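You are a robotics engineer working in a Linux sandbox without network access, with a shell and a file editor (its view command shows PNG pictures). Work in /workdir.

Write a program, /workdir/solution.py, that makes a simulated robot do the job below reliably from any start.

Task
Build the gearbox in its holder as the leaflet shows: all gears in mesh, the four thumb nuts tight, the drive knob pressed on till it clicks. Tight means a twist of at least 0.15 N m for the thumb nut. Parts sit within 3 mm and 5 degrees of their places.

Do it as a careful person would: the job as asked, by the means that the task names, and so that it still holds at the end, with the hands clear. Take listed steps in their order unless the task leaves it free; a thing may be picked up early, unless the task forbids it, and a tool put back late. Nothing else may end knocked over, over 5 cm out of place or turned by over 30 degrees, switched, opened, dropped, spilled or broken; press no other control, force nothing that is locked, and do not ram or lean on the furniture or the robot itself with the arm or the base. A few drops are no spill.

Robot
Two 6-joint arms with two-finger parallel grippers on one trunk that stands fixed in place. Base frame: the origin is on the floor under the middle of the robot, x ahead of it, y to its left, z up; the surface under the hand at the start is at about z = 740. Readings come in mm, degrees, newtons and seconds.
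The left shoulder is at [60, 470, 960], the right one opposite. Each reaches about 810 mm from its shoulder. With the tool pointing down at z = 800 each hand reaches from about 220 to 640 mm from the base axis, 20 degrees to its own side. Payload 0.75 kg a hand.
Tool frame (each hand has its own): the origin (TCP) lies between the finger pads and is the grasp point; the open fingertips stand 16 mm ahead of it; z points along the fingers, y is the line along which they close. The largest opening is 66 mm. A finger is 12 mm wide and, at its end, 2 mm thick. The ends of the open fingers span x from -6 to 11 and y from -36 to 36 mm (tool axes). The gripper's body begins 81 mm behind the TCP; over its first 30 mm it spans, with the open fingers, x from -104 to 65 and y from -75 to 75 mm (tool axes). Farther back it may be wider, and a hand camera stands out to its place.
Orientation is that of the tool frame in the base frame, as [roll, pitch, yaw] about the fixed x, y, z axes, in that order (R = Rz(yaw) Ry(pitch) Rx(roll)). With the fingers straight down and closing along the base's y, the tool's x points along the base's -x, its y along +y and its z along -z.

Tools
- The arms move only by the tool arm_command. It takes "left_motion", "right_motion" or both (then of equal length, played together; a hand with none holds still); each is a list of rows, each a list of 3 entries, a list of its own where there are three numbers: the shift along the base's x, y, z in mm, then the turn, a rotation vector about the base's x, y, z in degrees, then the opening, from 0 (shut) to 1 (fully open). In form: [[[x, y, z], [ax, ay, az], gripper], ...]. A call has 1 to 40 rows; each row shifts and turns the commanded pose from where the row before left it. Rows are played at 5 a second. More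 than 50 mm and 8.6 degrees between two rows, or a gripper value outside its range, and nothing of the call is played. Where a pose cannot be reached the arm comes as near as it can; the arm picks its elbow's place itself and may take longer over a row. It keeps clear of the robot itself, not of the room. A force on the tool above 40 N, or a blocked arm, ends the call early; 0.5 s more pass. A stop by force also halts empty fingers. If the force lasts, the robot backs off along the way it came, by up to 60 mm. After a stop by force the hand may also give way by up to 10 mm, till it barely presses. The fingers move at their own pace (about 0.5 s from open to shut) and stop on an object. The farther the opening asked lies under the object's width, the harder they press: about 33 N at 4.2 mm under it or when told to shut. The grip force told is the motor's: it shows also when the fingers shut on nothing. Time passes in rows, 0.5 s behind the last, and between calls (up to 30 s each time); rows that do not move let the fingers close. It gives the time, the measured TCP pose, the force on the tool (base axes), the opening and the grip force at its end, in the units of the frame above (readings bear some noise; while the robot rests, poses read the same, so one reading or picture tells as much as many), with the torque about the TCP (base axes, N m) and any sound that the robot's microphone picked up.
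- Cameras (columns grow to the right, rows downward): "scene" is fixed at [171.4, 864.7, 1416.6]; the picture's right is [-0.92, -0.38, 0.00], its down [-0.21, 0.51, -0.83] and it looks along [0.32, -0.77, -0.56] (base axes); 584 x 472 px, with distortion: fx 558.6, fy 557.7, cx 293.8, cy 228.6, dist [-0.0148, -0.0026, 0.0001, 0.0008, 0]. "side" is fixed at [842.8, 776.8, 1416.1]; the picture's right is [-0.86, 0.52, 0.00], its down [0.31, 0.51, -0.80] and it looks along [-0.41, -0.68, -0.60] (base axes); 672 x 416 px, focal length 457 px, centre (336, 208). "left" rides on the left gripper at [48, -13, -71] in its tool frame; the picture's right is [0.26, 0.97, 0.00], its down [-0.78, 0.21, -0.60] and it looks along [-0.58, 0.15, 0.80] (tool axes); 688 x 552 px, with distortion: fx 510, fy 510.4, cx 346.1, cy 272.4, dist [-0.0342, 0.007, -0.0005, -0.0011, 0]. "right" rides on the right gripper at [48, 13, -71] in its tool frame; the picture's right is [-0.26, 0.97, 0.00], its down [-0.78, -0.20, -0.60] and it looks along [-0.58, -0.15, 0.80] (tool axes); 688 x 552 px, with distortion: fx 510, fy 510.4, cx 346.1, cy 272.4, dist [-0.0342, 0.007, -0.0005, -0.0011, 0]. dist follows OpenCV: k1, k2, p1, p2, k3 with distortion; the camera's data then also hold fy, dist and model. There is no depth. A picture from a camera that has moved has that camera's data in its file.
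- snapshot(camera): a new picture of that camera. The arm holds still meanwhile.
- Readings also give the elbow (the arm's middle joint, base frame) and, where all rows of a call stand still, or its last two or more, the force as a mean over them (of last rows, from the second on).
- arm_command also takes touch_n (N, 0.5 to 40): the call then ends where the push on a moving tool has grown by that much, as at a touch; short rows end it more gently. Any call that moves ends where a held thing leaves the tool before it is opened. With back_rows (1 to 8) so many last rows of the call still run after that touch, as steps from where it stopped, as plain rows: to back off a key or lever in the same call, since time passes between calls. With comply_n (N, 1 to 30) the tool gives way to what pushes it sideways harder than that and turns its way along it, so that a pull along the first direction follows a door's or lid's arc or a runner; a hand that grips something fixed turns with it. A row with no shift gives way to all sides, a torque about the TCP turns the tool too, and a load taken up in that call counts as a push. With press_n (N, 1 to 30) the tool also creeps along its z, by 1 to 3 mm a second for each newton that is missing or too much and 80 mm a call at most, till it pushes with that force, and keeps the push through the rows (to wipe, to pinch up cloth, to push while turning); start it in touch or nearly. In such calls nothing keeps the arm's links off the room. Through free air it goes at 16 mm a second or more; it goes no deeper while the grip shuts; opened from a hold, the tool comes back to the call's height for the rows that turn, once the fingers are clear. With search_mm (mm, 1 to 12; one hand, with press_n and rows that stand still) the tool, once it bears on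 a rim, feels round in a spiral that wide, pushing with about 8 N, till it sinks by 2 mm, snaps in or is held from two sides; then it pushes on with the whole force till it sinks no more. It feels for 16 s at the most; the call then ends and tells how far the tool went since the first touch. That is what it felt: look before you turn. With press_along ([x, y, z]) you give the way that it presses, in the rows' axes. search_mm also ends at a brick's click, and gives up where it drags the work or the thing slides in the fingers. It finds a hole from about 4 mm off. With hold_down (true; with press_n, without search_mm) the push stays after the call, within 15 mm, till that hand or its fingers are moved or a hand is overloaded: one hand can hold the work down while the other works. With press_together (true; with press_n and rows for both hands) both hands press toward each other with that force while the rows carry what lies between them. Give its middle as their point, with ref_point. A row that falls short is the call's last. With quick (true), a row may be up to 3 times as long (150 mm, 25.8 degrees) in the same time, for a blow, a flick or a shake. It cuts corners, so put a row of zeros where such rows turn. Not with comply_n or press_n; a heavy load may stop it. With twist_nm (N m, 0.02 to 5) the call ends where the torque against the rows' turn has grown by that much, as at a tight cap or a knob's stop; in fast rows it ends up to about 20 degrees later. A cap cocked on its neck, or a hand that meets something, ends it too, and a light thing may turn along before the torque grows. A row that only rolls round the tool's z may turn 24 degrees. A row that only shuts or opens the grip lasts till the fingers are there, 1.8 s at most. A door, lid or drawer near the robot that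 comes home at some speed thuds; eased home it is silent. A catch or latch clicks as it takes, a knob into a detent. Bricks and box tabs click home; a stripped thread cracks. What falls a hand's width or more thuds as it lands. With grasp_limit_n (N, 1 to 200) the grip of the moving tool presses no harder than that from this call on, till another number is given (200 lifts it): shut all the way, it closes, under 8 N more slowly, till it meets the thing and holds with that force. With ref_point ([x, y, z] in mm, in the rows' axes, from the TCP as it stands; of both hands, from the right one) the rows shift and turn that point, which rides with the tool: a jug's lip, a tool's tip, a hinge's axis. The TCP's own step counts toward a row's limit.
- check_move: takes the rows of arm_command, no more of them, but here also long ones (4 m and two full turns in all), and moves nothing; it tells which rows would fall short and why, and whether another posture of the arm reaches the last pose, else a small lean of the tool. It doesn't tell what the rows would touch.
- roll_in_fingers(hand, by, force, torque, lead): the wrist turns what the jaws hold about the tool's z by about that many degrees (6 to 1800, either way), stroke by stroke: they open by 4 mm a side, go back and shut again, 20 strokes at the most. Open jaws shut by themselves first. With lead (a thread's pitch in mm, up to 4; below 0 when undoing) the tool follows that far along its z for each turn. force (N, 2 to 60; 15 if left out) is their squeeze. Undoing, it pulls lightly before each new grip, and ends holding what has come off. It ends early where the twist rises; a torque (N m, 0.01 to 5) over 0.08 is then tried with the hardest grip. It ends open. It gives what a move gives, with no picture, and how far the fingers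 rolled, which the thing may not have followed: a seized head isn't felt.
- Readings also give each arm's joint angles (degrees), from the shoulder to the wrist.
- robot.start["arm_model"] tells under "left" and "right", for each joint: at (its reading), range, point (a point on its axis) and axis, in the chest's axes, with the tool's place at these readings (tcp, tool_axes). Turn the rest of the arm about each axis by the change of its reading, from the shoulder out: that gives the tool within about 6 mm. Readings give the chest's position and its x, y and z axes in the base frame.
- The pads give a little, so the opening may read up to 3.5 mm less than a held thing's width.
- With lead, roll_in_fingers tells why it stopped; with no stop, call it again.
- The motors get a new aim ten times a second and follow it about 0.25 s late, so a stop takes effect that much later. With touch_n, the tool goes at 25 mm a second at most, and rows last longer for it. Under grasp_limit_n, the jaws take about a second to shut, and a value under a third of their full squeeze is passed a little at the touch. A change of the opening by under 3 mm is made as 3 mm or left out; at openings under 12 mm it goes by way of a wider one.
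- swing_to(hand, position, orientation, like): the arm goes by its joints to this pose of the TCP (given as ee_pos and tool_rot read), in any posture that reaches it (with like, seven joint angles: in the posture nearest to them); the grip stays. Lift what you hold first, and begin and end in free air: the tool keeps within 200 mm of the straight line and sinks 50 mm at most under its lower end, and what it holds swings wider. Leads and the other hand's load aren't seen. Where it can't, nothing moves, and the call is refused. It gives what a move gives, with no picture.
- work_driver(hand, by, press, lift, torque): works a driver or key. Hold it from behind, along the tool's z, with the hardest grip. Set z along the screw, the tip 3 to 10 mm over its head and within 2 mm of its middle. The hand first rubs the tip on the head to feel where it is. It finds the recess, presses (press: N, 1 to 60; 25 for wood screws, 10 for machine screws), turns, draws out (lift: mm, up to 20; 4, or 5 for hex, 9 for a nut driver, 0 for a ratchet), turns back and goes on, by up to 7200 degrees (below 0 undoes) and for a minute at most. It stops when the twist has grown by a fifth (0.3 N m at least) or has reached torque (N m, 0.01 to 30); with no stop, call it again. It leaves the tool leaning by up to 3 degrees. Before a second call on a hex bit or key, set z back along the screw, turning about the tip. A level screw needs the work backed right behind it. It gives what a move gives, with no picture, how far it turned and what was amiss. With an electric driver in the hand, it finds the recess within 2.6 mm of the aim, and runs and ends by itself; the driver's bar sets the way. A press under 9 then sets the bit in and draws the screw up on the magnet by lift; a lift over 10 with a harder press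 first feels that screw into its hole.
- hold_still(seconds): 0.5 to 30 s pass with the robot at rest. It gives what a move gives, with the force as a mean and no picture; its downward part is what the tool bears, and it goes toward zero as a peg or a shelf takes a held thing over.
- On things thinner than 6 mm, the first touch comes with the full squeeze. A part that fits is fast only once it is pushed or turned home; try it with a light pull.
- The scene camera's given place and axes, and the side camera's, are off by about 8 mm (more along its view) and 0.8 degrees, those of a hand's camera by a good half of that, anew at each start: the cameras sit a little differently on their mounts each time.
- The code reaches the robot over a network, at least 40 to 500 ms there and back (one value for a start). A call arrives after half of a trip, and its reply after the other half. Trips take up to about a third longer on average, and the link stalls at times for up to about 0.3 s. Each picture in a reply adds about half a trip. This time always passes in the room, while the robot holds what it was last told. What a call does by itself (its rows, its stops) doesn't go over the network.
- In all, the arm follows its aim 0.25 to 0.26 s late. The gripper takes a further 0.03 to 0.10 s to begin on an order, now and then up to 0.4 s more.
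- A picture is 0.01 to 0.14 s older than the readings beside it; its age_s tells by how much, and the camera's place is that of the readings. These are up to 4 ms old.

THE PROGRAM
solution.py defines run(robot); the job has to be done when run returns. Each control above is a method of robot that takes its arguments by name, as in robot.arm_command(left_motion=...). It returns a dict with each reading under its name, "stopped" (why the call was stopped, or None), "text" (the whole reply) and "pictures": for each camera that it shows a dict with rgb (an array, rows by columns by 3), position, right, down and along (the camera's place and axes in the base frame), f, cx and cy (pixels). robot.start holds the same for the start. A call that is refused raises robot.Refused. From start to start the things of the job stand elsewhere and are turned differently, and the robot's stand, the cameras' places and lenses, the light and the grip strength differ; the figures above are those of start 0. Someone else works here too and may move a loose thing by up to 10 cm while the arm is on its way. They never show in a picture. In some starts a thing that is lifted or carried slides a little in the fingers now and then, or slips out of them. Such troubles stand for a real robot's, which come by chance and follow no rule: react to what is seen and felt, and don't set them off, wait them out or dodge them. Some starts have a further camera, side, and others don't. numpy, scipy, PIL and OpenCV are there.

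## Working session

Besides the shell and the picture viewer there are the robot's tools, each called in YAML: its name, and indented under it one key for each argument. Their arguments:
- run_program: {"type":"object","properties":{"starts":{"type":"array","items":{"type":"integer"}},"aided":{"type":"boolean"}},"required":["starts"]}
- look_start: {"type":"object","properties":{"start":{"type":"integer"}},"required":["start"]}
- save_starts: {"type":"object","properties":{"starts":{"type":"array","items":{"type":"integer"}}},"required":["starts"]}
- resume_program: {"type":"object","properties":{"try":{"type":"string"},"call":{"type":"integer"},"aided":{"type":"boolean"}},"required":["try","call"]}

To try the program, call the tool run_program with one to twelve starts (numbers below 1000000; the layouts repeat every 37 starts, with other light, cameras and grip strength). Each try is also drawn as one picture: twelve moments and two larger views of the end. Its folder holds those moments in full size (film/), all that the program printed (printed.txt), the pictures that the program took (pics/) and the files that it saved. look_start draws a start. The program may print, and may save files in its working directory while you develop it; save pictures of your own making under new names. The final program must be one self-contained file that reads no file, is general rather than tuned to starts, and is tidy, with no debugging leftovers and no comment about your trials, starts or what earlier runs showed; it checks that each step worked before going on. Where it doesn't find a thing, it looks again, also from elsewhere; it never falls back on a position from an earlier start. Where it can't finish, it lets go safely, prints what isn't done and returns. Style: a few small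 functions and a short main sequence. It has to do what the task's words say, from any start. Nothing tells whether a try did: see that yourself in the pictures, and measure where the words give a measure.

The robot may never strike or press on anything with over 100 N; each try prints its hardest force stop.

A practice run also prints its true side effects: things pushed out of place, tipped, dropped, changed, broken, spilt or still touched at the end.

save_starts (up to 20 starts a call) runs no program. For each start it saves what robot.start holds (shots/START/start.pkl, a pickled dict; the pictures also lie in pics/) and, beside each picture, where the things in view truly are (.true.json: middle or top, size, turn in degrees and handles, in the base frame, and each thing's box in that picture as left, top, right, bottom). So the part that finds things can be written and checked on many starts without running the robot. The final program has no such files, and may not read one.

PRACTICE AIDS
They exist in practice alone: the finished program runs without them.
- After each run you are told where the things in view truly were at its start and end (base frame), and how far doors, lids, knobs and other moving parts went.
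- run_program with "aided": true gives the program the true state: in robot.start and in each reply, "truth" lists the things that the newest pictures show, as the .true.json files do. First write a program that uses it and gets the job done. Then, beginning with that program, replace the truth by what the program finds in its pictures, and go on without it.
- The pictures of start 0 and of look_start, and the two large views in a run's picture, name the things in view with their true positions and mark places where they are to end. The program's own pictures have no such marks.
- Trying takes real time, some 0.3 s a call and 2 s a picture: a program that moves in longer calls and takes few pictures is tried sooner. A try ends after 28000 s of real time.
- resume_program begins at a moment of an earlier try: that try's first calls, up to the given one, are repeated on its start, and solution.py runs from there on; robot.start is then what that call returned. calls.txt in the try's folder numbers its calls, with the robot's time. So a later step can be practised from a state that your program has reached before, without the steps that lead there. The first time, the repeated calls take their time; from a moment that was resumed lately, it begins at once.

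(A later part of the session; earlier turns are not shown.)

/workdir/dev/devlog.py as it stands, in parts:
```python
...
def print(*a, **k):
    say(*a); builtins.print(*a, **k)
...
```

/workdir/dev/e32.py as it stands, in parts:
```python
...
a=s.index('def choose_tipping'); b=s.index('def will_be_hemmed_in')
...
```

run_program:
  starts: [100,101,102,103,104,105,106,107,108,109,110,111]

```text
start 100: the program ran to its end; ended at 2305 s after 1213 calls; force stops 0; side effects: none; picture: runs/033_start100/film.png
truly, at the start (base frame, mm): output carrier middle [355.0, 126.0, 763.0], turned -66.0 degrees; middle carrier middle [397.0, 30.0, 764.0], turned -157.0 degrees; sun gear middle [384.0, -44.0, 766.0], turned 86.0 degrees; ring gear middle [468.0, 207.0, 755.0], turned -153.0 degrees; planet gear middle [403.0, -360.0, 750.0], turned -112.0 degrees; planet gear middle [642.0, -270.0, 750.0], turned 98.0 degrees; planet gear middle [355.0, -140.0, 750.0], turned -180.0 degrees; ring gear middle [613.0, 287.0, 755.0], turned -78.0 degrees; planet gear middle [553.0, 102.0, 750.0], turned -127.0 degrees; planet gear middle [416.0, -257.0, 750.0], turned -166.0 degrees; planet gear middle [434.0, -200.0, 750.0], turned -1.0 degrees; gearbox cover middle [538.0, -220.0, 753.0], turned -26.0 degrees; ball bearing middle [351.0, -436.0, 759.0], turned -82.0 degrees; thumb nut middle [349.0, -184.0, 747.0], turned 174.0 degrees; thumb nut middle [322.0, 35.0, 747.0], turned 139.0 degrees; thumb nut middle [638.0, -126.0, 747.0], turned 117.0 degrees
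truly, at the end (base frame, mm): output carrier middle [530.0, -50.0, 769.0], turned -46.0 degrees; middle carrier middle [530.0, -51.0, 797.0], turned -153.0 degrees; sun gear middle [530.0, -51.0, 829.0], turned 79.0 degrees; ring gear middle [530.0, -50.0, 800.0], turned 180.0 degrees; planet gear middle [507.0, -49.0, 814.0], turned -148.0 degrees; planet gear middle [547.0, -34.0, 783.0], turned 121.0 degrees; planet gear middle [536.0, -73.0, 783.0], turned 122.0 degrees; ring gear middle [530.0, -50.0, 770.0], turned 180.0 degrees; planet gear middle [541.0, -72.0, 814.0], turned 157.0 degrees; planet gear middle [543.0, -31.0, 813.0], turned -175.0 degrees; planet gear middle [507.0, -44.0, 783.0], turned -1.0 degrees; gearbox cover middle [530.0, -50.0, 828.0], turned 0.0 degrees; ball bearing middle [530.0, -51.0, 838.0], turned 0.0 degrees; thumb nut middle [495.0, -14.0, 838.0], turned -141.0 degrees; thumb nut middle [494.0, -85.0, 838.0], turned 139.0 degrees; thumb nut middle [566.0, -15.0, 838.0], turned 93.0 degrees
output carrier: in place
ring gear: in place
planet gear: in place
planet gear: in place
planet gear: in place
middle carrier: in place
ring gear: in place
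planet gear: in place
planet gear: the fingers do not close on it
planet gear: in place
planet gear: in place
sun gear: in place
cover: in place
ball bearing: in place
thumb nut: in place
thumb nut: in place
thumb nut: in place
thumb nut: in place
thumb nut: tight, with up to 0.34 N m
thumb nut: tight, with up to 0.34 N m
thumb nut: tight, with up to 0.30 N m
thumb nut: tight, with up to 0.33 N m
thumb nut: tight, with up to 0.31 N m
thumb nut: tight, with up to 0.28 N m
thumb nut: tight, with up to 0.28 N m
thumb nut: tight, with up to 0.27 N m
drive knob: in place
The gearbox is built.

start 101: the program ran to its end; ended at 1296 s after 707 calls; force stops 0; side effects: none; picture: runs/033_start101/film.png
truly, at the start (base frame, mm): output carrier middle [535.0, 228.0, 763.0], turned 138.0 degrees; middle carrier middle [402.0, 256.0, 764.0], turned 33.0 degrees; sun gear middle [543.0, 83.0, 766.0], turned -99.0 degrees; ring gear middle [393.0, 498.0, 755.0], turned 53.0 degrees; planet gear middle [499.0, -111.0, 750.0], turned -110.0 degrees; planet gear middle [495.0, -286.0, 750.0], turned 177.0 degrees; planet gear middle [281.0, -134.0, 750.0], turned 180.0 degrees; ring gear middle [535.0, 357.0, 755.0], turned -88.0 degrees; planet gear middle [487.0, -46.0, 750.0], turned -59.0 degrees; planet gear middle [541.0, -55.0, 750.0], turned -7.0 degrees; planet gear middle [540.0, -233.0, 750.0], turned 98.0 degrees; gearbox cover middle [373.0, -174.0, 753.0], turned 95.0 degrees; ball bearing middle [263.0, -232.0, 759.0], turned -95.0 degrees; thumb nut middle [532.0, 31.0, 747.0], turned 175.0 degrees; thumb nut middle [321.0, 159.0, 747.0], turned -107.0 degrees; thumb nut middle [198.0, -251.0, 747.0], turned -69.0 degrees
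truly, at the end (base frame, mm): output carrier middle [430.0, 101.0, 769.0], turned 84.0 degrees; middle carrier middle [431.0, 101.0, 797.0], turned -26.0 degrees; sun gear middle [543.0, 83.0, 766.0], turned -99.0 degrees; ring gear middle [430.0, 101.0, 770.0], turned -90.0 degrees; planet gear middle [499.0, -111.0, 750.0], turned -110.0 degrees; planet gear middle [495.0, -286.0, 750.0], turned 177.0 degrees; planet gear middle [445.0, 120.0, 784.0], turned -105.0 degrees; ring gear middle [572.0, 227.0, 755.0], turned -121.0 degrees; planet gear middle [406.0, 104.0, 783.0], turned -46.0 degrees; planet gear middle [541.0, -55.0, 750.0], turned -7.0 degrees; planet gear middle [440.0, 79.0, 783.0], turned 160.0 degrees; gearbox cover middle [373.0, -174.0, 753.0], turned 95.0 degrees; ball bearing middle [263.0, -232.0, 759.0], turned -95.0 degrees; thumb nut middle [532.0, 31.0, 747.0], turned 175.0 degrees; thumb nut middle [321.0, 159.0, 747.0], turned -107.0 degrees; thumb nut middle [198.0, -251.0, 747.0], turned -69.0 degrees
output carrier: in place
ring gear: it lies badly in the fingers
ring gear: the fingers do not close on it
ring gear: in place
planet gear: in place
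planet gear: in place
planet gear: in place
middle carrier: in place
Stopped: no ring gear is to be had. Not done: put in ring gear (1), put in planet gear (3), put in sun gear (1), put in cover (1), put in ball bearing (1), put in thumb nut (4), tighten thumb nut (4), put in drive knob (1).

start 102: the program ran to its end; ended at 2800 s after 1337 calls; force stops 0; side effects: none; picture: runs/033_start102/film.png
truly, at the start (base frame, mm): output carrier middle [370.0, 255.0, 763.0], turned 148.0 degrees; middle carrier middle [488.0, 220.0, 764.0], turned -178.0 degrees; sun gear middle [507.0, 374.0, 766.0], turned 115.0 degrees; ring gear middle [330.0, 419.0, 755.0], turned -148.0 degrees; planet gear middle [333.0, -84.0, 750.0], turned 110.0 degrees; planet gear middle [513.0, -367.0, 750.0], turned 85.0 degrees; planet gear middle [439.0, -244.0, 750.0], turned 91.0 degrees; ring gear middle [624.0, 346.0, 755.0], turned 64.0 degrees; planet gear middle [374.0, 39.0, 750.0], turned 85.0 degrees; planet gear middle [389.0, -384.0, 750.0], turned 110.0 degrees; planet gear middle [284.0, -296.0, 750.0], turned -57.0 degrees; gearbox cover middle [541.0, -155.0, 753.0], turned -80.0 degrees; ball bearing middle [369.0, -262.0, 759.0], turned -63.0 degrees; thumb nut middle [580.0, 41.0, 747.0], turned -177.0 degrees; thumb nut middle [566.0, 131.0, 747.0], turned -82.0 degrees; thumb nut middle [349.0, -29.0, 747.0], turned -2.0 degrees
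truly, at the end (base frame, mm): output carrier middle [480.0, 50.0, 769.0], turned 42.0 degrees; middle carrier middle [480.0, 50.0, 797.0], turned 79.0 degrees; sun gear middle [480.0, 50.0, 829.0], turned 78.0 degrees; ring gear middle [480.0, 50.0, 770.0], turned 180.0 degrees; planet gear middle [490.0, 72.0, 783.0], turned 169.0 degrees; planet gear middle [488.0, 28.0, 813.0], turned 141.0 degrees; ring gear middle [480.0, 49.0, 800.0], turned 90.0 degrees; planet gear middle [456.0, 51.0, 783.0], turned 64.0 degrees; planet gear middle [496.0, 68.0, 814.0], turned 79.0 degrees; planet gear middle [491.0, 29.0, 783.0], turned -24.0 degrees; gearbox cover middle [480.0, 50.0, 828.0], turned -90.0 degrees; ball bearing middle [480.0, 50.0, 838.0], turned 0.0 degrees; thumb nut middle [444.0, 85.0, 838.0], turned -138.0 degrees; thumb nut middle [515.0, 14.0, 838.0], turned -90.0 degrees; thumb nut middle [515.0, 85.0, 838.0], turned 26.0 degrees; thumb nut middle [444.0, 14.0, 838.0], turned 100.0 degrees
output carrier: in place
ring gear: in place
planet gear: in place
planet gear: in place
planet gear: in place
middle carrier: it cannot be made out in the fingers
middle carrier: in place
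ring gear: in place
planet gear: it lies badly in the fingers
planet gear: in place
planet gear: in place
planet gear: in place
sun gear: in place
cover: in place
ball bearing: in place
thumb nut: in place
thumb nut: in place
thumb nut: in place
thumb nut: in place
thumb nut: tight, with up to 0.25 N m
thumb nut: tight, with up to 0.26 N m
thumb nut: tight, with up to 0.32 N m
thumb nut: tight, with up to 0.34 N m
thumb nut: tight, with up to 0.29 N m
thumb nut: tight, with up to 0.30 N m
thumb nut: tight, with up to 0.41 N m
thumb nut: tight, with up to 0.27 N m
drive knob: in place
The gearbox is built.

start 103: the program ran to its end; ended at 1694 s after 1036 calls; force stops 0; side effects: none; picture: runs/033_start103/film.png
truly, at the start (base frame, mm): output carrier middle [313.0, 221.0, 763.0], turned 69.0 degrees; middle carrier middle [378.0, 311.0, 764.0], turned -2.0 degrees; sun gear middle [425.0, 405.0, 766.0], turned -62.0 degrees; ring gear middle [418.0, 536.0, 755.0], turned -121.0 degrees; planet gear middle [297.0, 59.0, 750.0], turned -41.0 degrees; planet gear middle [274.0, 114.0, 750.0], turned 94.0 degrees; planet gear middle [432.0, -278.0, 750.0], turned 19.0 degrees; ring gear middle [535.0, 357.0, 755.0], turned -149.0 degrees; planet gear middle [586.0, 78.0, 750.0], turned -147.0 degrees; planet gear middle [353.0, 32.0, 750.0], turned 56.0 degrees; planet gear middle [289.0, -153.0, 750.0], turned -84.0 degrees; gearbox cover middle [526.0, -37.0, 753.0], turned -56.0 degrees; ball bearing middle [462.0, -201.0, 759.0], turned -97.0 degrees; thumb nut middle [442.0, 286.0, 747.0], turned -6.0 degrees; thumb nut middle [623.0, 186.0, 747.0], turned 156.0 degrees; thumb nut middle [396.0, -39.0, 747.0], turned 52.0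 degrees
truly, at the end (base frame, mm): output carrier middle [480.0, 150.0, 769.0], turned -43.0 degrees; middle carrier middle [480.0, 150.0, 797.0], turned -52.0 degrees; sun gear middle [480.0, 150.0, 829.0], turned -88.0 degrees; ring gear middle [480.0, 150.0, 770.0], turned -90.0 degrees; planet gear middle [497.0, 167.0, 783.0], turned 56.0 degrees; planet gear middle [457.0, 155.0, 783.0], turned 86.0 degrees; planet gear middle [484.0, 126.0, 813.0], turned 42.0 degrees; ring gear middle [480.0, 150.0, 800.0], turned -90.0 degrees; planet gear middle [499.0, 164.0, 813.0], turned -106.0 degrees; planet gear middle [487.0, 127.0, 783.0], turned 85.0 degrees; planet gear middle [458.0, 159.0, 813.0], turned -75.0 degrees; gearbox cover middle [480.0, 150.0, 828.0], turned -90.0 degrees; ball bearing middle [480.0, 150.0, 838.0], turned -59.0 degrees; thumb nut middle [444.0, 115.0, 838.0], turned 50.0 degrees; thumb nut middle [445.0, 186.0, 838.0], turned -159.0 degrees; thumb nut middle [515.0, 114.0, 838.0], turned 91.0 degrees
output carrier: the fingers do not close on it
output carrier: in place
ring gear: in place
planet gear: in place
planet gear: in place
planet gear: in place
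middle carrier: in place
ring gear: in place
planet gear: in place
planet gear: in place
planet gear: in place
sun gear: in place
cover: in place
ball bearing: in place
thumb nut: in place
thumb nut: in place
thumb nut: in place
thumb nut: in place
thumb nut: tight, with up to 0.32 N m
thumb nut: tight, with up to 0.35 N m
thumb nut: tight, with up to 0.37 N m
thumb nut: tight, with up to 0.39 N m
thumb nut: tight, with up to 0.33 N m
thumb nut: tight, with up to 0.32 N m
thumb nut: tight, with up to 0.34 N m
thumb nut: tight, with up to 0.30 N m
drive knob: in place
The gearbox is built.

start 104: the program ran to its end; ended at 1842 s after 1162 calls; force stops 0; side effects: none; picture: runs/033_start104/film.png
truly, at the start (base frame, mm): output carrier middle [302.0, 167.0, 763.0], turned -68.0 degrees; middle carrier middle [453.0, 182.0, 764.0], turned 156.0 degrees; sun gear middle [322.0, -90.0, 766.0], turned 120.0 degrees; ring gear middle [340.0, 352.0, 755.0], turned -72.0 degrees; planet gear middle [314.0, -154.0, 750.0], turned -61.0 degrees; planet gear middle [523.0, -213.0, 750.0], turned -163.0 degrees; planet gear middle [370.0, -318.0, 750.0], turned 37.0 degrees; ring gear middle [482.0, 303.0, 755.0], turned 159.0 degrees; planet gear middle [391.0, 5.0, 750.0], turned 84.0 degrees; planet gear middle [388.0, -240.0, 750.0], turned 104.0 degrees; planet gear middle [541.0, -438.0, 750.0], turned -139.0 degrees; gearbox cover middle [484.0, -125.0, 753.0], turned -11.0 degrees; ball bearing middle [306.0, -366.0, 759.0], turned -94.0 degrees; thumb nut middle [371.0, -51.0, 747.0], turned -93.0 degrees; thumb nut middle [606.0, 67.0, 747.0], turned -102.0 degrees; thumb nut middle [365.0, -185.0, 747.0], turned 132.0 degrees
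truly, at the end (base frame, mm): output carrier middle [480.0, 0.0, 769.0], turned -140.0 degrees; middle carrier middle [480.0, 0.0, 797.0], turned 101.0 degrees; sun gear middle [480.0, 0.0, 829.0], turned 138.0 degrees; ring gear middle [480.0, 0.0, 770.0], turned 180.0 degrees; planet gear middle [496.0, -18.0, 813.0], turned -54.0 degrees; planet gear middle [488.0, 23.0, 783.0], turned -142.0 degrees; planet gear middle [457.0, -5.0, 813.0], turned 95.0 degrees; ring gear middle [480.0, 0.0, 800.0], turned 180.0 degrees; planet gear middle [495.0, -18.0, 783.0], turned 98.0 degrees; planet gear middle [488.0, 23.0, 813.0], turned 95.0 degrees; planet gear middle [456.0, -4.0, 784.0], turned -110.0 degrees; gearbox cover middle [480.0, 0.0, 828.0], turned 0.0 degrees; ball bearing middle [480.0, 0.0, 838.0], turned -121.0 degrees; thumb nut middle [515.0, 35.0, 838.0], turned -83.0 degrees; thumb nut middle [515.0, -36.0, 838.0], turned -112.0 degrees; thumb nut middle [444.0, -35.0, 838.0], turned 141.0 degrees
output carrier: in place
ring gear: in place
planet gear: in place
planet gear: in place
planet gear: in place
middle carrier: it is not where it was
middle carrier: in place
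ring gear: in place
planet gear: in place
planet gear: in place
planet gear: in place
sun gear: in place
cover: in place
ball bearing: in place
thumb nut: in place
thumb nut: in place
thumb nut: in place
thumb nut: in place
thumb nut: tight, with up to 0.26 N m
thumb nut: tight, with up to 0.30 N m
thumb nut: tight, with up to 0.31 N m
thumb nut: tight, with up to 0.23 N m
thumb nut: tight, with up to 0.26 N m
thumb nut: tight, with up to 0.29 N m
thumb nut: tight, with up to 0.28 N m
thumb nut: tight, with up to 0.29 N m
drive knob: in place
The gearbox is built.

start 105: the program ran to its end; ended at 1909 s after 1163 calls; force stops 0; side effects: none; picture: runs/033_start105/film.png
truly, at the start (base frame, mm): output carrier middle [466.0, 255.0, 763.0], turned -97.0 degrees; middle carrier middle [557.0, 273.0, 764.0], turned -176.0 degrees; sun gear middle [660.0, 188.0, 766.0], turned 109.0 degrees; ring gear middle [447.0, 483.0, 755.0], turned 20.0 degrees; planet gear middle [636.0, -213.0, 750.0], turned -132.0 degrees; planet gear middle [364.0, 116.0, 750.0], turned -178.0 degrees; planet gear middle [654.0, 50.0, 750.0], turned 66.0 degrees; ring gear middle [574.0, 381.0, 755.0], turned -87.0 degrees; planet gear middle [366.0, 44.0, 750.0], turned -52.0 degrees; planet gear middle [456.0, -67.0, 750.0], turned -38.0 degrees; planet gear middle [323.0, -89.0, 750.0], turned -99.0 degrees; gearbox cover middle [565.0, -48.0, 753.0], turned -177.0 degrees; ball bearing middle [502.0, -215.0, 759.0], turned -84.0 degrees; thumb nut middle [479.0, 351.0, 747.0], turned 137.0 degrees; thumb nut middle [417.0, 57.0, 747.0], turned 33.0 degrees; thumb nut middle [363.0, 269.0, 747.0], turned -18.0 degrees
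truly, at the end (base frame, mm): output carrier middle [530.0, 100.0, 769.0], turned -154.0 degrees; middle carrier middle [530.0, 100.0, 797.0], turned -132.0 degrees; sun gear middle [530.0, 101.0, 829.0], turned 105.0 degrees; ring gear middle [530.0, 100.0, 800.0], turned -1.0 degrees; planet gear middle [548.0, 85.0, 813.0], turned -68.0 degrees; planet gear middle [543.0, 120.0, 783.0], turned -117.0 degrees; planet gear middle [507.0, 93.0, 813.0], turned 22.0 degrees; ring gear middle [530.0, 100.0, 770.0], turned -91.0 degrees; planet gear middle [506.0, 102.0, 783.0], turned -55.0 degrees; planet gear middle [535.0, 124.0, 813.0], turned -70.0 degrees; planet gear middle [541.0, 79.0, 783.0], turned -85.0 degrees; gearbox cover middle [530.0, 101.0, 828.0], turned 180.0 degrees; ball bearing middle [530.0, 101.0, 838.0], turned -60.0 degrees; thumb nut middle [565.0, 64.0, 838.0], turned 66.0 degrees; thumb nut middle [494.0, 65.0, 838.0], turned 44.0 degrees; thumb nut middle [495.0, 136.0, 838.0], turned 47.0 degrees
planet gear: it cannot be made out in the fingers
output carrier: in place
ring gear: in place
planet gear: in place
planet gear: in place
planet gear: in place
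middle carrier: in place
ring gear: in place
planet gear: in place
planet gear: in place
planet gear: in place
sun gear: in place
cover: in place
ball bearing: in place
thumb nut: in place
thumb nut: in place
thumb nut: in place
thumb nut: in place
thumb nut: tight, with up to 0.31 N m
thumb nut: tight, with up to 0.32 N m
thumb nut: tight, with up to 0.24 N m
thumb nut: tight, with up to 0.32 N m
thumb nut: tight, with up to 0.28 N m
thumb nut: tight, with up to 0.26 N m
thumb nut: tight, with up to 0.27 N m
thumb nut: tight, with up to 0.34 N m
drive knob: in place
The gearbox is built.

start 106: the program ran to its end; ended at 1578 s after 1030 calls; force stops 0; side effects: none; picture: runs/033_start106/film.png
truly, at the start (base frame, mm): output carrier middle [340.0, 338.0, 763.0], turned -137.0 degrees; middle carrier middle [474.0, 392.0, 764.0], turned 96.0 degrees; sun gear middle [643.0, 514.0, 766.0], turned -150.0 degrees; ring gear middle [351.0, 600.0, 755.0], turned -88.0 degrees; planet gear middle [622.0, 185.0, 750.0], turned 104.0 degrees; planet gear middle [435.0, 49.0, 750.0], turned -174.0 degrees; planet gear middle [391.0, 171.0, 750.0], turned -4.0 degrees; ring gear middle [493.0, 607.0, 755.0], turned 49.0 degrees; planet gear middle [309.0, -151.0, 750.0], turned 79.0 degrees; planet gear middle [289.0, 168.0, 750.0], turned 139.0 degrees; planet gear middle [534.0, -97.0, 750.0], turned -121.0 degrees; gearbox cover middle [581.0, -4.0, 753.0], turned -164.0 degrees; ball bearing middle [299.0, -11.0, 759.0], turned -57.0 degrees; thumb nut middle [605.0, 358.0, 747.0], turned -114.0 degrees; thumb nut middle [446.0, 461.0, 747.0], turned -96.0 degrees; thumb nut middle [578.0, 483.0, 747.0], turned 5.0 degrees
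truly, at the end (base frame, mm): output carrier middle [480.0, 251.0, 769.0], turned -150.0 degrees; middle carrier middle [480.0, 250.0, 797.0], turned -29.0 degrees; sun gear middle [480.0, 250.0, 829.0], turned 156.0 degrees; ring gear middle [480.0, 251.0, 770.0], turned 180.0 degrees; planet gear middle [492.0, 230.0, 813.0], turned 117.0 degrees; planet gear middle [456.0, 251.0, 783.0], turned 149.0 degrees; planet gear middle [492.0, 230.0, 783.0], turned -32.0 degrees; ring gear middle [480.0, 250.0, 800.0], turned -90.0 degrees; planet gear middle [492.0, 271.0, 813.0], turned 148.0 degrees; planet gear middle [492.0, 271.0, 783.0], turned -150.0 degrees; planet gear middle [456.0, 250.0, 813.0], turned -65.0 degrees; gearbox cover middle [480.0, 250.0, 828.0], turned 180.0 degrees; ball bearing middle [480.0, 250.0, 838.0], turned -30.0 degrees; thumb nut middle [515.0, 215.0, 838.0], turned -82.0 degrees; thumb nut middle [515.0, 286.0, 838.0], turned -42.0 degrees; thumb nut middle [444.0, 215.0, 838.0], turned 50.0 degrees
output carrier: in place
ring gear: in place
planet gear: in place
planet gear: in place
planet gear: in place
middle carrier: in place
ring gear: in place
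planet gear: in place
planet gear: in place
planet gear: in place
sun gear: in place
cover: in place
ball bearing: in place
thumb nut: in place
thumb nut: in place
thumb nut: the fingers do not close on it
thumb nut: in place
thumb nut: in place
thumb nut: tight, with up to 0.33 N m
thumb nut: tight, with up to 0.28 N m
thumb nut: tight, with up to 0.27 N m
thumb nut: tight, with up to 0.38 N m
thumb nut: tight, with up to 0.29 N m
thumb nut: tight, with up to 0.35 N m
thumb nut: tight, with up to 0.25 N m
thumb nut: tight, with up to 0.37 N m
drive knob: in place
The gearbox is built.

start 107: the program ran to its end; ended at 2314 s after 1212 calls; force stops 0; side effects: none; picture: runs/033_start107/film.png
truly, at the start (base frame, mm): output carrier middle [350.0, 142.0, 763.0], turned -10.0 degrees; middle carrier middle [381.0, -117.0, 764.0], turned 164.0 degrees; sun gear middle [601.0, -61.0, 766.0], turned -118.0 degrees; ring gear middle [314.0, 276.0, 755.0], turned -5.0 degrees; planet gear middle [393.0, -446.0, 750.0], turned -85.0 degrees; planet gear middle [336.0, -227.0, 750.0], turned -152.0 degrees; planet gear middle [356.0, -400.0, 750.0], turned 73.0 degrees; ring gear middle [514.0, 304.0, 755.0], turned 63.0 degrees; planet gear middle [598.0, 41.0, 750.0], turned 24.0 degrees; planet gear middle [608.0, -373.0, 750.0], turned 38.0 degrees; planet gear middle [259.0, -340.0, 750.0], turned -177.0 degrees; gearbox cover middle [507.0, -270.0, 753.0], turned 90.0 degrees; ball bearing middle [347.0, -312.0, 759.0], turned -81.0 degrees; thumb nut middle [417.0, -244.0, 747.0], turned 109.0 degrees; thumb nut middle [370.0, 79.0, 747.0], turned 101.0 degrees; thumb nut middle [412.0, 65.0, 747.0], turned -97.0 degrees
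truly, at the end (base frame, mm): output carrier middle [480.0, -50.0, 769.0], turned -43.0 degrees; middle carrier middle [480.0, -49.0, 797.0], turned -140.0 degrees; sun gear middle [480.0, -49.0, 829.0], turned -138.0 degrees; ring gear middle [480.0, -50.0, 770.0], turned 90.0 degrees; planet gear middle [487.0, -73.0, 783.0], turned -126.0 degrees; planet gear middle [457.0, -45.0, 783.0], turned -154.0 degrees; planet gear middle [489.0, -27.0, 813.0], turned 68.0 degrees; ring gear middle [481.0, -50.0, 800.0], turned 0.0 degrees; planet gear middle [496.0, -68.0, 813.0], turned 128.0 degrees; planet gear middle [496.0, -32.0, 784.0], turned 54.0 degrees; planet gear middle [457.0, -54.0, 813.0], turned -170.0 degrees; gearbox cover middle [481.0, -50.0, 828.0], turned 90.0 degrees; ball bearing middle [481.0, -49.0, 838.0], turned -91.0 degrees; thumb nut middle [444.0, -85.0, 838.0], turned -172.0 degrees; thumb nut middle [516.0, -15.0, 838.0], turned 100.0 degrees; thumb nut middle [515.0, -86.0, 838.0], turned -68.0 degrees
output carrier: in place
ring gear: in place
planet gear: in place
planet gear: in place
planet gear: in place
middle carrier: in place
ring gear: in place
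planet gear: in place
planet gear: in place
planet gear: it lies badly in the fingers
planet gear: in place
sun gear: in place
cover: in place
ball bearing: in place
thumb nut: in place
thumb nut: in place
thumb nut: in place
thumb nut: in place
thumb nut: tight, with up to 0.28 N m
thumb nut: tight, with up to 0.31 N m
thumb nut: tight, with up to 0.30 N m
thumb nut: tight, with up to 0.29 N m
thumb nut: tight, with up to 0.38 N m
thumb nut: tight, with up to 0.27 N m
thumb nut: tight, with up to 0.26 N m
thumb nut: tight, with up to 0.29 N m
drive knob: in place
The gearbox is built.

start 108: the program ran to its end; ended at 2002 s after 1111 calls; force stops 0; side effects: none; picture: runs/033_start108/film.png
truly, at the start (base frame, mm): output carrier middle [302.0, 62.0, 763.0], turned 35.0 degrees; middle carrier middle [463.0, 171.0, 764.0], turned 145.0 degrees; sun gear middle [388.0, -68.0, 766.0], turned 103.0 degrees; ring gear middle [408.0, 365.0, 755.0], turned 87.0 degrees; planet gear middle [440.0, -407.0, 750.0], turned -23.0 degrees; planet gear middle [278.0, -62.0, 750.0], turned -43.0 degrees; planet gear middle [397.0, -350.0, 750.0], turned -108.0 degrees; ring gear middle [342.0, 202.0, 755.0], turned 46.0 degrees; planet gear middle [601.0, -145.0, 750.0], turned 3.0 degrees; planet gear middle [417.0, 64.0, 750.0], turned -85.0 degrees; planet gear middle [458.0, -318.0, 750.0], turned -147.0 degrees; gearbox cover middle [507.0, -176.0, 753.0], turned 180.0 degrees; ball bearing middle [328.0, -388.0, 759.0], turned -93.0 degrees; thumb nut middle [498.0, 100.0, 747.0], turned 32.0 degrees; thumb nut middle [588.0, -221.0, 747.0], turned -43.0 degrees; thumb nut middle [380.0, -270.0, 747.0], turned -158.0 degrees
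truly, at the end (base frame, mm): output carrier middle [480.0, -50.0, 769.0], turned -45.0 degrees; middle carrier middle [480.0, -50.0, 797.0], turned -147.0 degrees; sun gear middle [480.0, -50.0, 829.0], turned 101.0 degrees; ring gear middle [480.0, -50.0, 770.0], turned 180.0 degrees; planet gear middle [491.0, -29.0, 813.0], turned 55.0 degrees; planet gear middle [457.0, -44.0, 783.0], turned -4.0 degrees; planet gear middle [456.0, -51.0, 813.0], turned -98.0 degrees; ring gear middle [480.0, -50.0, 800.0], turned 180.0 degrees; planet gear middle [496.0, -33.0, 783.0], turned 29.0 degrees; planet gear middle [493.0, -70.0, 813.0], turned -125.0 degrees; planet gear middle [486.0, -73.0, 783.0], turned 179.0 degrees; gearbox cover middle [480.0, -50.0, 828.0], turned 180.0 degrees; ball bearing middle [480.0, -50.0, 838.0], turned -120.0 degrees; thumb nut middle [515.0, -86.0, 838.0], turned -12.0 degrees; thumb nut middle [445.0, -14.0, 838.0], turned -6.0 degrees; thumb nut middle [444.0, -85.0, 838.0], turned -68.0 degrees
output carrier: in place
ring gear: in place
planet gear: in place
planet gear: in place
planet gear: in place
middle carrier: in place
ring gear: in place
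planet gear: in place
planet gear: in place
planet gear: in place
sun gear: in place
cover: in place
ball bearing: in place
thumb nut: in place
thumb nut: in place
thumb nut: in place
thumb nut: in place
thumb nut: tight, with up to 0.23 N m
thumb nut: tight, with up to 0.32 N m
thumb nut: tight, with up to 0.34 N m
thumb nut: tight, with up to 0.27 N m
thumb nut: tight, with up to 0.28 N m
thumb nut: tight, with up to 0.31 N m
thumb nut: tight, with up to 0.33 N m
thumb nut: tight, with up to 0.26 N m
drive knob: in place
The gearbox is built.

start 109: the program ran to its end; ended at 2337 s after 1256 calls; force stops 0; side effects: none; picture: runs/033_start109/film.png
truly, at the start (base frame, mm): output carrier middle [426.0, 202.0, 763.0], turned -20.0 degrees; middle carrier middle [338.0, 146.0, 764.0], turned -176.0 degrees; sun gear middle [491.0, -113.0, 766.0], turned 144.0 degrees; ring gear middle [562.0, 425.0, 755.0], turned 17.0 degrees; planet gear middle [373.0, 75.0, 750.0], turned -123.0 degrees; planet gear middle [381.0, -5.0, 750.0], turned -74.0 degrees; planet gear middle [275.0, -254.0, 750.0], turned -71.0 degrees; ring gear middle [608.0, 305.0, 755.0], turned 9.0 degrees; planet gear middle [600.0, -335.0, 750.0], turned 6.0 degrees; planet gear middle [603.0, -25.0, 750.0], turned -114.0 degrees; planet gear middle [382.0, -287.0, 750.0], turned -167.0 degrees; gearbox cover middle [350.0, -135.0, 753.0], turned -38.0 degrees; ball bearing middle [388.0, -355.0, 759.0], turned -61.0 degrees; thumb nut middle [409.0, 397.0, 747.0], turned 34.0 degrees; thumb nut middle [328.0, 322.0, 747.0], turned -26.0 degrees; thumb nut middle [447.0, 350.0, 747.0], turned 33.0 degrees
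truly, at the end (base frame, mm): output carrier middle [480.0, 50.0, 769.0], turned -34.0 degrees; middle carrier middle [481.0, 50.0, 797.0], turned 79.0 degrees; sun gear middle [481.0, 49.0, 829.0], turned 171.0 degrees; ring gear middle [480.0, 50.0, 800.0], turned 0.0 degrees; planet gear middle [494.0, 70.0, 783.0], turned -56.0 degrees; planet gear middle [456.0, 51.0, 783.0], turned -115.0 degrees; planet gear middle [489.0, 27.0, 814.0], turned -42.0 degrees; ring gear middle [481.0, 50.0, 770.0], turned 0.0 degrees; planet gear middle [491.0, 29.0, 783.0], turned -26.0 degrees; planet gear middle [457.0, 54.0, 813.0], turned -42.0 degrees; planet gear middle [496.0, 68.0, 813.0], turned -100.0 degrees; gearbox cover middle [480.0, 50.0, 828.0], turned -1.0 degrees; ball bearing middle [481.0, 49.0, 838.0], turned -91.0 degrees; thumb nut middle [516.0, 85.0, 838.0], turned 36.0 degrees; thumb nut middle [515.0, 15.0, 838.0], turned 0.0 degrees; thumb nut middle [444.0, 15.0, 838.0], turned 45.0 degrees
output carrier: in place
ring gear: in place
planet gear: in place
planet gear: in place
planet gear: in place
middle carrier: in place
ring gear: in place
planet gear: in place
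planet gear: in place
planet gear: in place
sun gear: it lies badly in the fingers
sun gear: in place
cover: in place
ball bearing: in place
thumb nut: in place
thumb nut: in place
thumb nut: in place
thumb nut: in place
thumb nut: tight, with up to 0.30 N m
thumb nut: tight, with up to 0.25 N m
thumb nut: tight, with up to 0.27 N m
thumb nut: tight, with up to 0.33 N m
thumb nut: tight, with up to 0.29 N m
thumb nut: tight, with up to 0.31 N m
thumb nut: tight, with up to 0.32 N m
thumb nut: tight, with up to 0.33 N m
drive knob: in place
The gearbox is built.

start 110: the program ran to its end; ended at 2223 s after 1334 calls; force stops 0; side effects: none; picture: runs/033_start110/film.png
truly, at the start (base frame, mm): output carrier middle [352.0, 346.0, 763.0], turned -119.0 degrees; middle carrier middle [472.0, 308.0, 764.0], turned -80.0 degrees; sun gear middle [448.0, 166.0, 766.0], turned 78.0 degrees; ring gear middle [498.0, 471.0, 755.0], turned 73.0 degrees; planet gear middle [332.0, 181.0, 750.0], turned -167.0 degrees; planet gear middle [641.0, -45.0, 750.0], turned -112.0 degrees; planet gear middle [315.0, 91.0, 750.0], turned 28.0 degrees; ring gear middle [602.0, 324.0, 755.0], turned 61.0 degrees; planet gear middle [512.0, -372.0, 750.0], turned 151.0 degrees; planet gear middle [642.0, 38.0, 750.0], turned 137.0 degrees; planet gear middle [393.0, -89.0, 750.0], turned -125.0 degrees; gearbox cover middle [629.0, -198.0, 753.0], turned -159.0 degrees; ball bearing middle [496.0, -260.0, 759.0], turned -59.0 degrees; thumb nut middle [431.0, -216.0, 747.0], turned -103.0 degrees; thumb nut middle [555.0, -104.0, 747.0], turned 152.0 degrees; thumb nut middle [473.0, -180.0, 747.0], turned -73.0 degrees
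truly, at the end (base frame, mm): output carrier middle [530.0, 50.0, 769.0], turned -133.0 degrees; middle carrier middle [531.0, 50.0, 797.0], turned -142.0 degrees; sun gear middle [531.0, 50.0, 829.0], turned 94.0 degrees; ring gear middle [531.0, 50.0, 770.0], turned 0.0 degrees; planet gear middle [508.0, 43.0, 783.0], turned -156.0 degrees; planet gear middle [507.0, 47.0, 813.0], turned -77.0 degrees; planet gear middle [536.0, 73.0, 783.0], turned 26.0 degrees; ring gear middle [531.0, 50.0, 800.0], turned 90.0 degrees; planet gear middle [540.0, 72.0, 813.0], turned -137.0 degrees; planet gear middle [545.0, 31.0, 813.0], turned 72.0 degrees; planet gear middle [548.0, 34.0, 783.0], turned -95.0 degrees; gearbox cover middle [531.0, 50.0, 828.0], turned 180.0 degrees; ball bearing middle [531.0, 50.0, 838.0], turned 0.0 degrees; thumb nut middle [495.0, 86.0, 838.0], turned -47.0 degrees; thumb nut middle [565.0, 14.0, 838.0], turned 173.0 degrees; thumb nut middle [566.0, 85.0, 838.0], turned 1.0 degrees
output carrier: in place
ring gear: in place
planet gear: in place
planet gear: in place
planet gear: in place
middle carrier: in place
ring gear: in place
planet gear: in place
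planet gear: in place
planet gear: in place
sun gear: in place
cover: in place
ball bearing: in place
thumb nut: in place
thumb nut: in place
thumb nut: in place
thumb nut: in place
thumb nut: tight, with up to 0.30 N m
thumb nut: tight, with up to 0.27 N m
thumb nut: tight, with up to 0.33 N m
thumb nut: tight, with up to 0.34 N m
thumb nut: tight, with up to 0.39 N m
thumb nut: tight, with up to 0.34 N m
thumb nut: tight, with up to 0.32 N m
thumb nut: tight, with up to 0.34 N m
drive knob: in place
The gearbox is built.

start 111: the program ran to its end; ended at 2210 s after 1307 calls; force stops 0; side effects: none; picture: runs/033_start111/film.png
truly, at the start (base frame, mm): output carrier middle [517.0, 428.0, 763.0], turned 114.0 degrees; middle carrier middle [524.0, 273.0, 764.0], turned 29.0 degrees; sun gear middle [545.0, -71.0, 766.0], turned -147.0 degrees; ring gear middle [414.0, 352.0, 755.0], turned -90.0 degrees; planet gear middle [535.0, -428.0, 750.0], turned -25.0 degrees; planet gear middle [599.0, -173.0, 750.0], turned -41.0 degrees; planet gear middle [352.0, 66.0, 750.0], turned 163.0 degrees; ring gear middle [653.0, 385.0, 755.0], turned 166.0 degrees; planet gear middle [505.0, -281.0, 750.0], turned 76.0 degrees; planet gear middle [406.0, 45.0, 750.0], turned -159.0 degrees; planet gear middle [353.0, -17.0, 750.0], turned 97.0 degrees; gearbox cover middle [647.0, -388.0, 753.0], turned -33.0 degrees; ball bearing middle [343.0, -316.0, 759.0], turned -95.0 degrees; thumb nut middle [432.0, 127.0, 747.0], turned -91.0 degrees; thumb nut middle [406.0, 271.0, 747.0], turned 74.0 degrees; thumb nut middle [427.0, -81.0, 747.0], turned -84.0 degrees
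truly, at the end (base frame, mm): output carrier middle [530.0, 50.0, 769.0], turned 103.0 degrees; middle carrier middle [530.0, 49.0, 797.0], turned -8.0 degrees; sun gear middle [531.0, 50.0, 829.0], turned -123.0 degrees; ring gear middle [531.0, 50.0, 800.0], turned 0.0 degrees; planet gear middle [549.0, 35.0, 813.0], turned 77.0 degrees; planet gear middle [508.0, 41.0, 813.0], turned 45.0 degrees; planet gear middle [547.0, 32.0, 783.0], turned -145.0 degrees; ring gear middle [531.0, 50.0, 770.0], turned 180.0 degrees; planet gear middle [534.0, 73.0, 813.0], turned 106.0 degrees; planet gear middle [507.0, 44.0, 783.0], turned -177.0 degrees; planet gear middle [537.0, 72.0, 783.0], turned 123.0 degrees; gearbox cover middle [530.0, 50.0, 828.0], turned 0.0 degrees; ball bearing middle [531.0, 50.0, 838.0], turned -61.0 degrees; thumb nut middle [565.0, 85.0, 838.0], turned -52.0 degrees; thumb nut middle [565.0, 14.0, 838.0], turned 26.0 degrees; thumb nut middle [495.0, 15.0, 838.0], turned -70.0 degrees
output carrier: in place
ring gear: in place
planet gear: in place
planet gear: in place
planet gear: in place
middle carrier: in place
ring gear: in place
planet gear: it is not where it was
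planet gear: in place
planet gear: in place
planet gear: in place
sun gear: in place
cover: in place
ball bearing: in place
thumb nut: in place
thumb nut: in place
thumb nut: in place
thumb nut: in place
thumb nut: tight, with up to 0.24 N m
thumb nut: tight, with up to 0.22 N m
thumb nut: tight, with up to 0.26 N m
thumb nut: tight, with up to 0.29 N m
thumb nut: tight, with up to 0.35 N m
thumb nut: tight, with up to 0.22 N m
thumb nut: tight, with up to 0.27 N m
thumb nut: tight, with up to 0.33 N m
drive knob: in place
The gearbox is built.
```

```bash
cd /workdir; ls runs/033_start101/pics | wc -l; ls runs/033_start101/pics | tail -5; head -c 700 runs/033_start101/pics/$(ls runs/033_start101/pics | grep json | tail -1); echo; grep -n snapshot runs/033_start101/calls.txt | awk '{printf "%s(%s) ", $1, $2}' | sed -E 's/[0-9]+://g' | fold -w 200
```

```text
498
760_right.png
762_right.json
762_right.png
764_right.json
764_right.png
{"position": [170.4, -231.4, 1093.5], "right": [-0.7016, 0.6917, -0.1712], "down": [0.6778, 0.7219, 0.1388], "along": [0.2196, -0.0187, -0.9754], "f": 510.0, "cx": 346.1, "cy": 272.4, "fy": 510.4, "dist": [-0.0342, 0.007, -0.0005, -0.0011, 0], "model": "radial", "age_s": 0.042}
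8(14.2) 10(17.2) 12(19.9) 14(22.9) 16(25.8) 18(28.7) 20(31.6) 22(34.1) 24(36.6) 29(46.2) 31(49.1) 33(51.9) 35(54.9) 37(57.8) 39(60.7) 41(63.4) 43(66.0) 45(68.5) 47(72.9) 49(75.4) 51(78.8) 53(82.8) 55(
87.0) 57(90.0) 59(93.0) 61(97.1) 63(101.2) 65(106.1) 67(112.1) 71(122.9) 73(125.7) 75(128.9) 77(133.1) 79(137.5) 81(140.5) 83(143.7) 85(147.9) 87(152.1) 89(157.2) 91(163.6) 93(183.3) 100(195.8) 103(20
1.7) 115(220.6) 117(226.2) 124(237.6) 127(244.9) 128(245.8) 139(266.8) 141(269.8) 143(273.5) 145(278.8) 148(286.0) 150(289.0) 152(291.7) 154(294.7) 156(297.5) 158(300.4) 160(303.1) 162(305.6) 164(308.
2) 169(320.1) 171(323.0) 173(325.7) 175(328.6) 177(331.4) 179(334.4) 181(337.1) 183(339.6) 185(342.1) 190(358.5) 192(361.3) 194(364.0) 196(366.9) 198(369.8) 200(372.8) 202(375.5) 204(378.1) 206(380.6)
 211(393.4) 213(396.3) 215(399.1) 217(401.9) 219(404.8) 221(407.8) 223(410.5) 225(413.0) 227(415.5) 232(429.5) 234(432.4) 236(435.1) 238(438.0) 240(440.9) 242(443.8) 244(446.9) 246(449.4) 248(451.9) 2
53(465.3) 255(468.2) 257(470.9) 259(473.8) 261(476.7) 263(479.6) 265(482.3) 267(484.8) 269(487.3) 273(506.2) 281(520.4) 283(523.8) 285(528.4) 288(533.3) 290(536.2) 292(538.9) 294(541.8) 296(544.7) 298
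(547.7) 300(550.3) 302(552.8) 304(555.4) 309(566.7) 311(569.9) 313(572.6) 315(575.6) 317(578.6) 319(581.7) 321(584.4) 323(586.9) 325(589.6) 330(605.9) 332(608.8) 334(611.5) 336(614.4) 338(617.2) 340(6
20.1) 342(622.9) 344(625.4) 346(627.9) 351(641.3) 353(644.2) 355(647.0) 357(649.9) 359(652.9) 361(656.0) 363(658.7) 365(661.2) 367(663.8) 372(678.7) 374(681.6) 376(684.4) 378(687.3) 380(690.3) 382(693
.3) 384(696.0) 386(698.7) 388(701.2) 393(715.4) 395(718.4) 397(721.1) 399(724.0) 401(726.9) 403(729.7) 405(732.7) 407(735.2) 409(737.7) 413(755.6) 420(767.7) 423(776.7) 446(814.1) 448(820.9) 455(832.7
) 458(839.5) 464(851.0) 468(858.9) 475(870.4) 479(883.4) 486(894.8) 489(900.2) 497(914.6) 505(926.9) 507(934.8) 514(945.8) 522(961.2) 526(976.0) 533(987.7) 536(993.3) 549(1012.9) 551(1017.3) 558(1028.
3) 561(1034.6) 575(1057.0) 581(1066.3) 584(1073.3) 586(1076.2) 588(1078.9) 590(1081.8) 592(1084.7) 594(1087.5) 596(1090.3) 598(1092.8) 600(1095.4) 605(1107.3) 607(1110.1) 609(1113.0) 611(1115.9) 613(1
118.8) 615(1121.7) 617(1124.5) 619(1127.0) 621(1129.6) 626(1147.0) 628(1149.9) 630(1152.6) 632(1155.5) 634(1158.5) 636(1161.3) 638(1164.1) 640(1166.6) 642(1169.2) 647(1184.5) 649(1187.4) 651(1190.1) 6
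53(1193.2) 655(1196.1) 657(1199.1) 659(1201.8) 661(1204.3) 663(1207.0) 668(1221.2) 670(1224.1) 672(1226.9) 674(1229.9) 676(1232.8) 678(1235.7) 680(1238.4) 682(1240.9) 684(1243.4) 689(1256.9) 691(1259.
8) 693(1262.5) 695(1265.4) 697(1268.4) 699(1271.3) 701(1274.0) 703(1276.5) 705(1279.0) 
```

View /workdir/runs/033_start101/film.png

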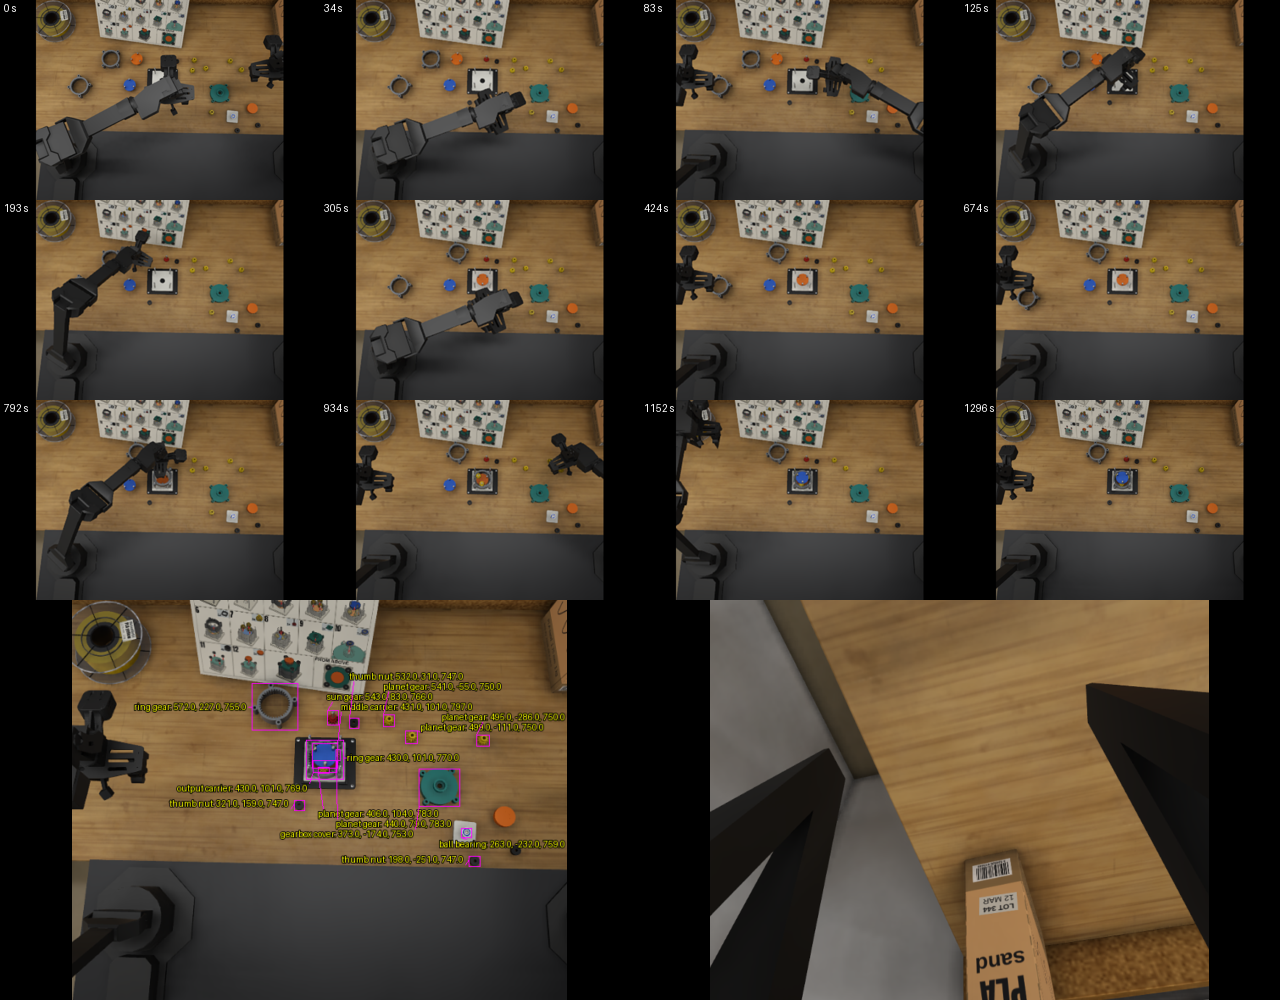

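```bash
cd /workdir; ls runs/033_start101/pics | grep png | sed -n 44,60p | tr '\n' ' '; cd dev; cat > k1.py <<'EOF'
import cv2, glob, numpy as np
fs=sorted(glob.glob('/workdir/runs/033_start101/pics/*.png'))
fs=[f for f in fs if not f.split('/')[-1].startswith('000')]
sel=fs[47:53]
print(sel)
ims=[cv2.resize(cv2.imread(f),None,fx=.62,fy=.62,interpolation=cv2.INTER_AREA) for f in sel]
cv2.imwrite('/workdir/pics/a.png',np.vstack([np.hstack(ims[:3]),np.hstack(ims[3:])]))
EOF
python3 k1.py
```

```text
115_left.png 118_left.png 126_left.png 129_left.png 143_left.png 145_left.png 153_left.png 157_left.png 158_left.png 170_left.png 172_left.png 175_left.png 177_left.png 180_left.png 183_left.png 185_left.png 187_left.png ['/workdir/runs/033_start101/pics/158_left.png', '/workdir/runs/033_start101/pics/170_left.png', '/workdir/runs/033_start101/pics/172_left.png', '/workdir/runs/033_start101/pics/175_left.png', '/workdir/runs/033_start101/pics/177_left.png', '/workdir/runs/033_start101/pics/180_left.png']
```

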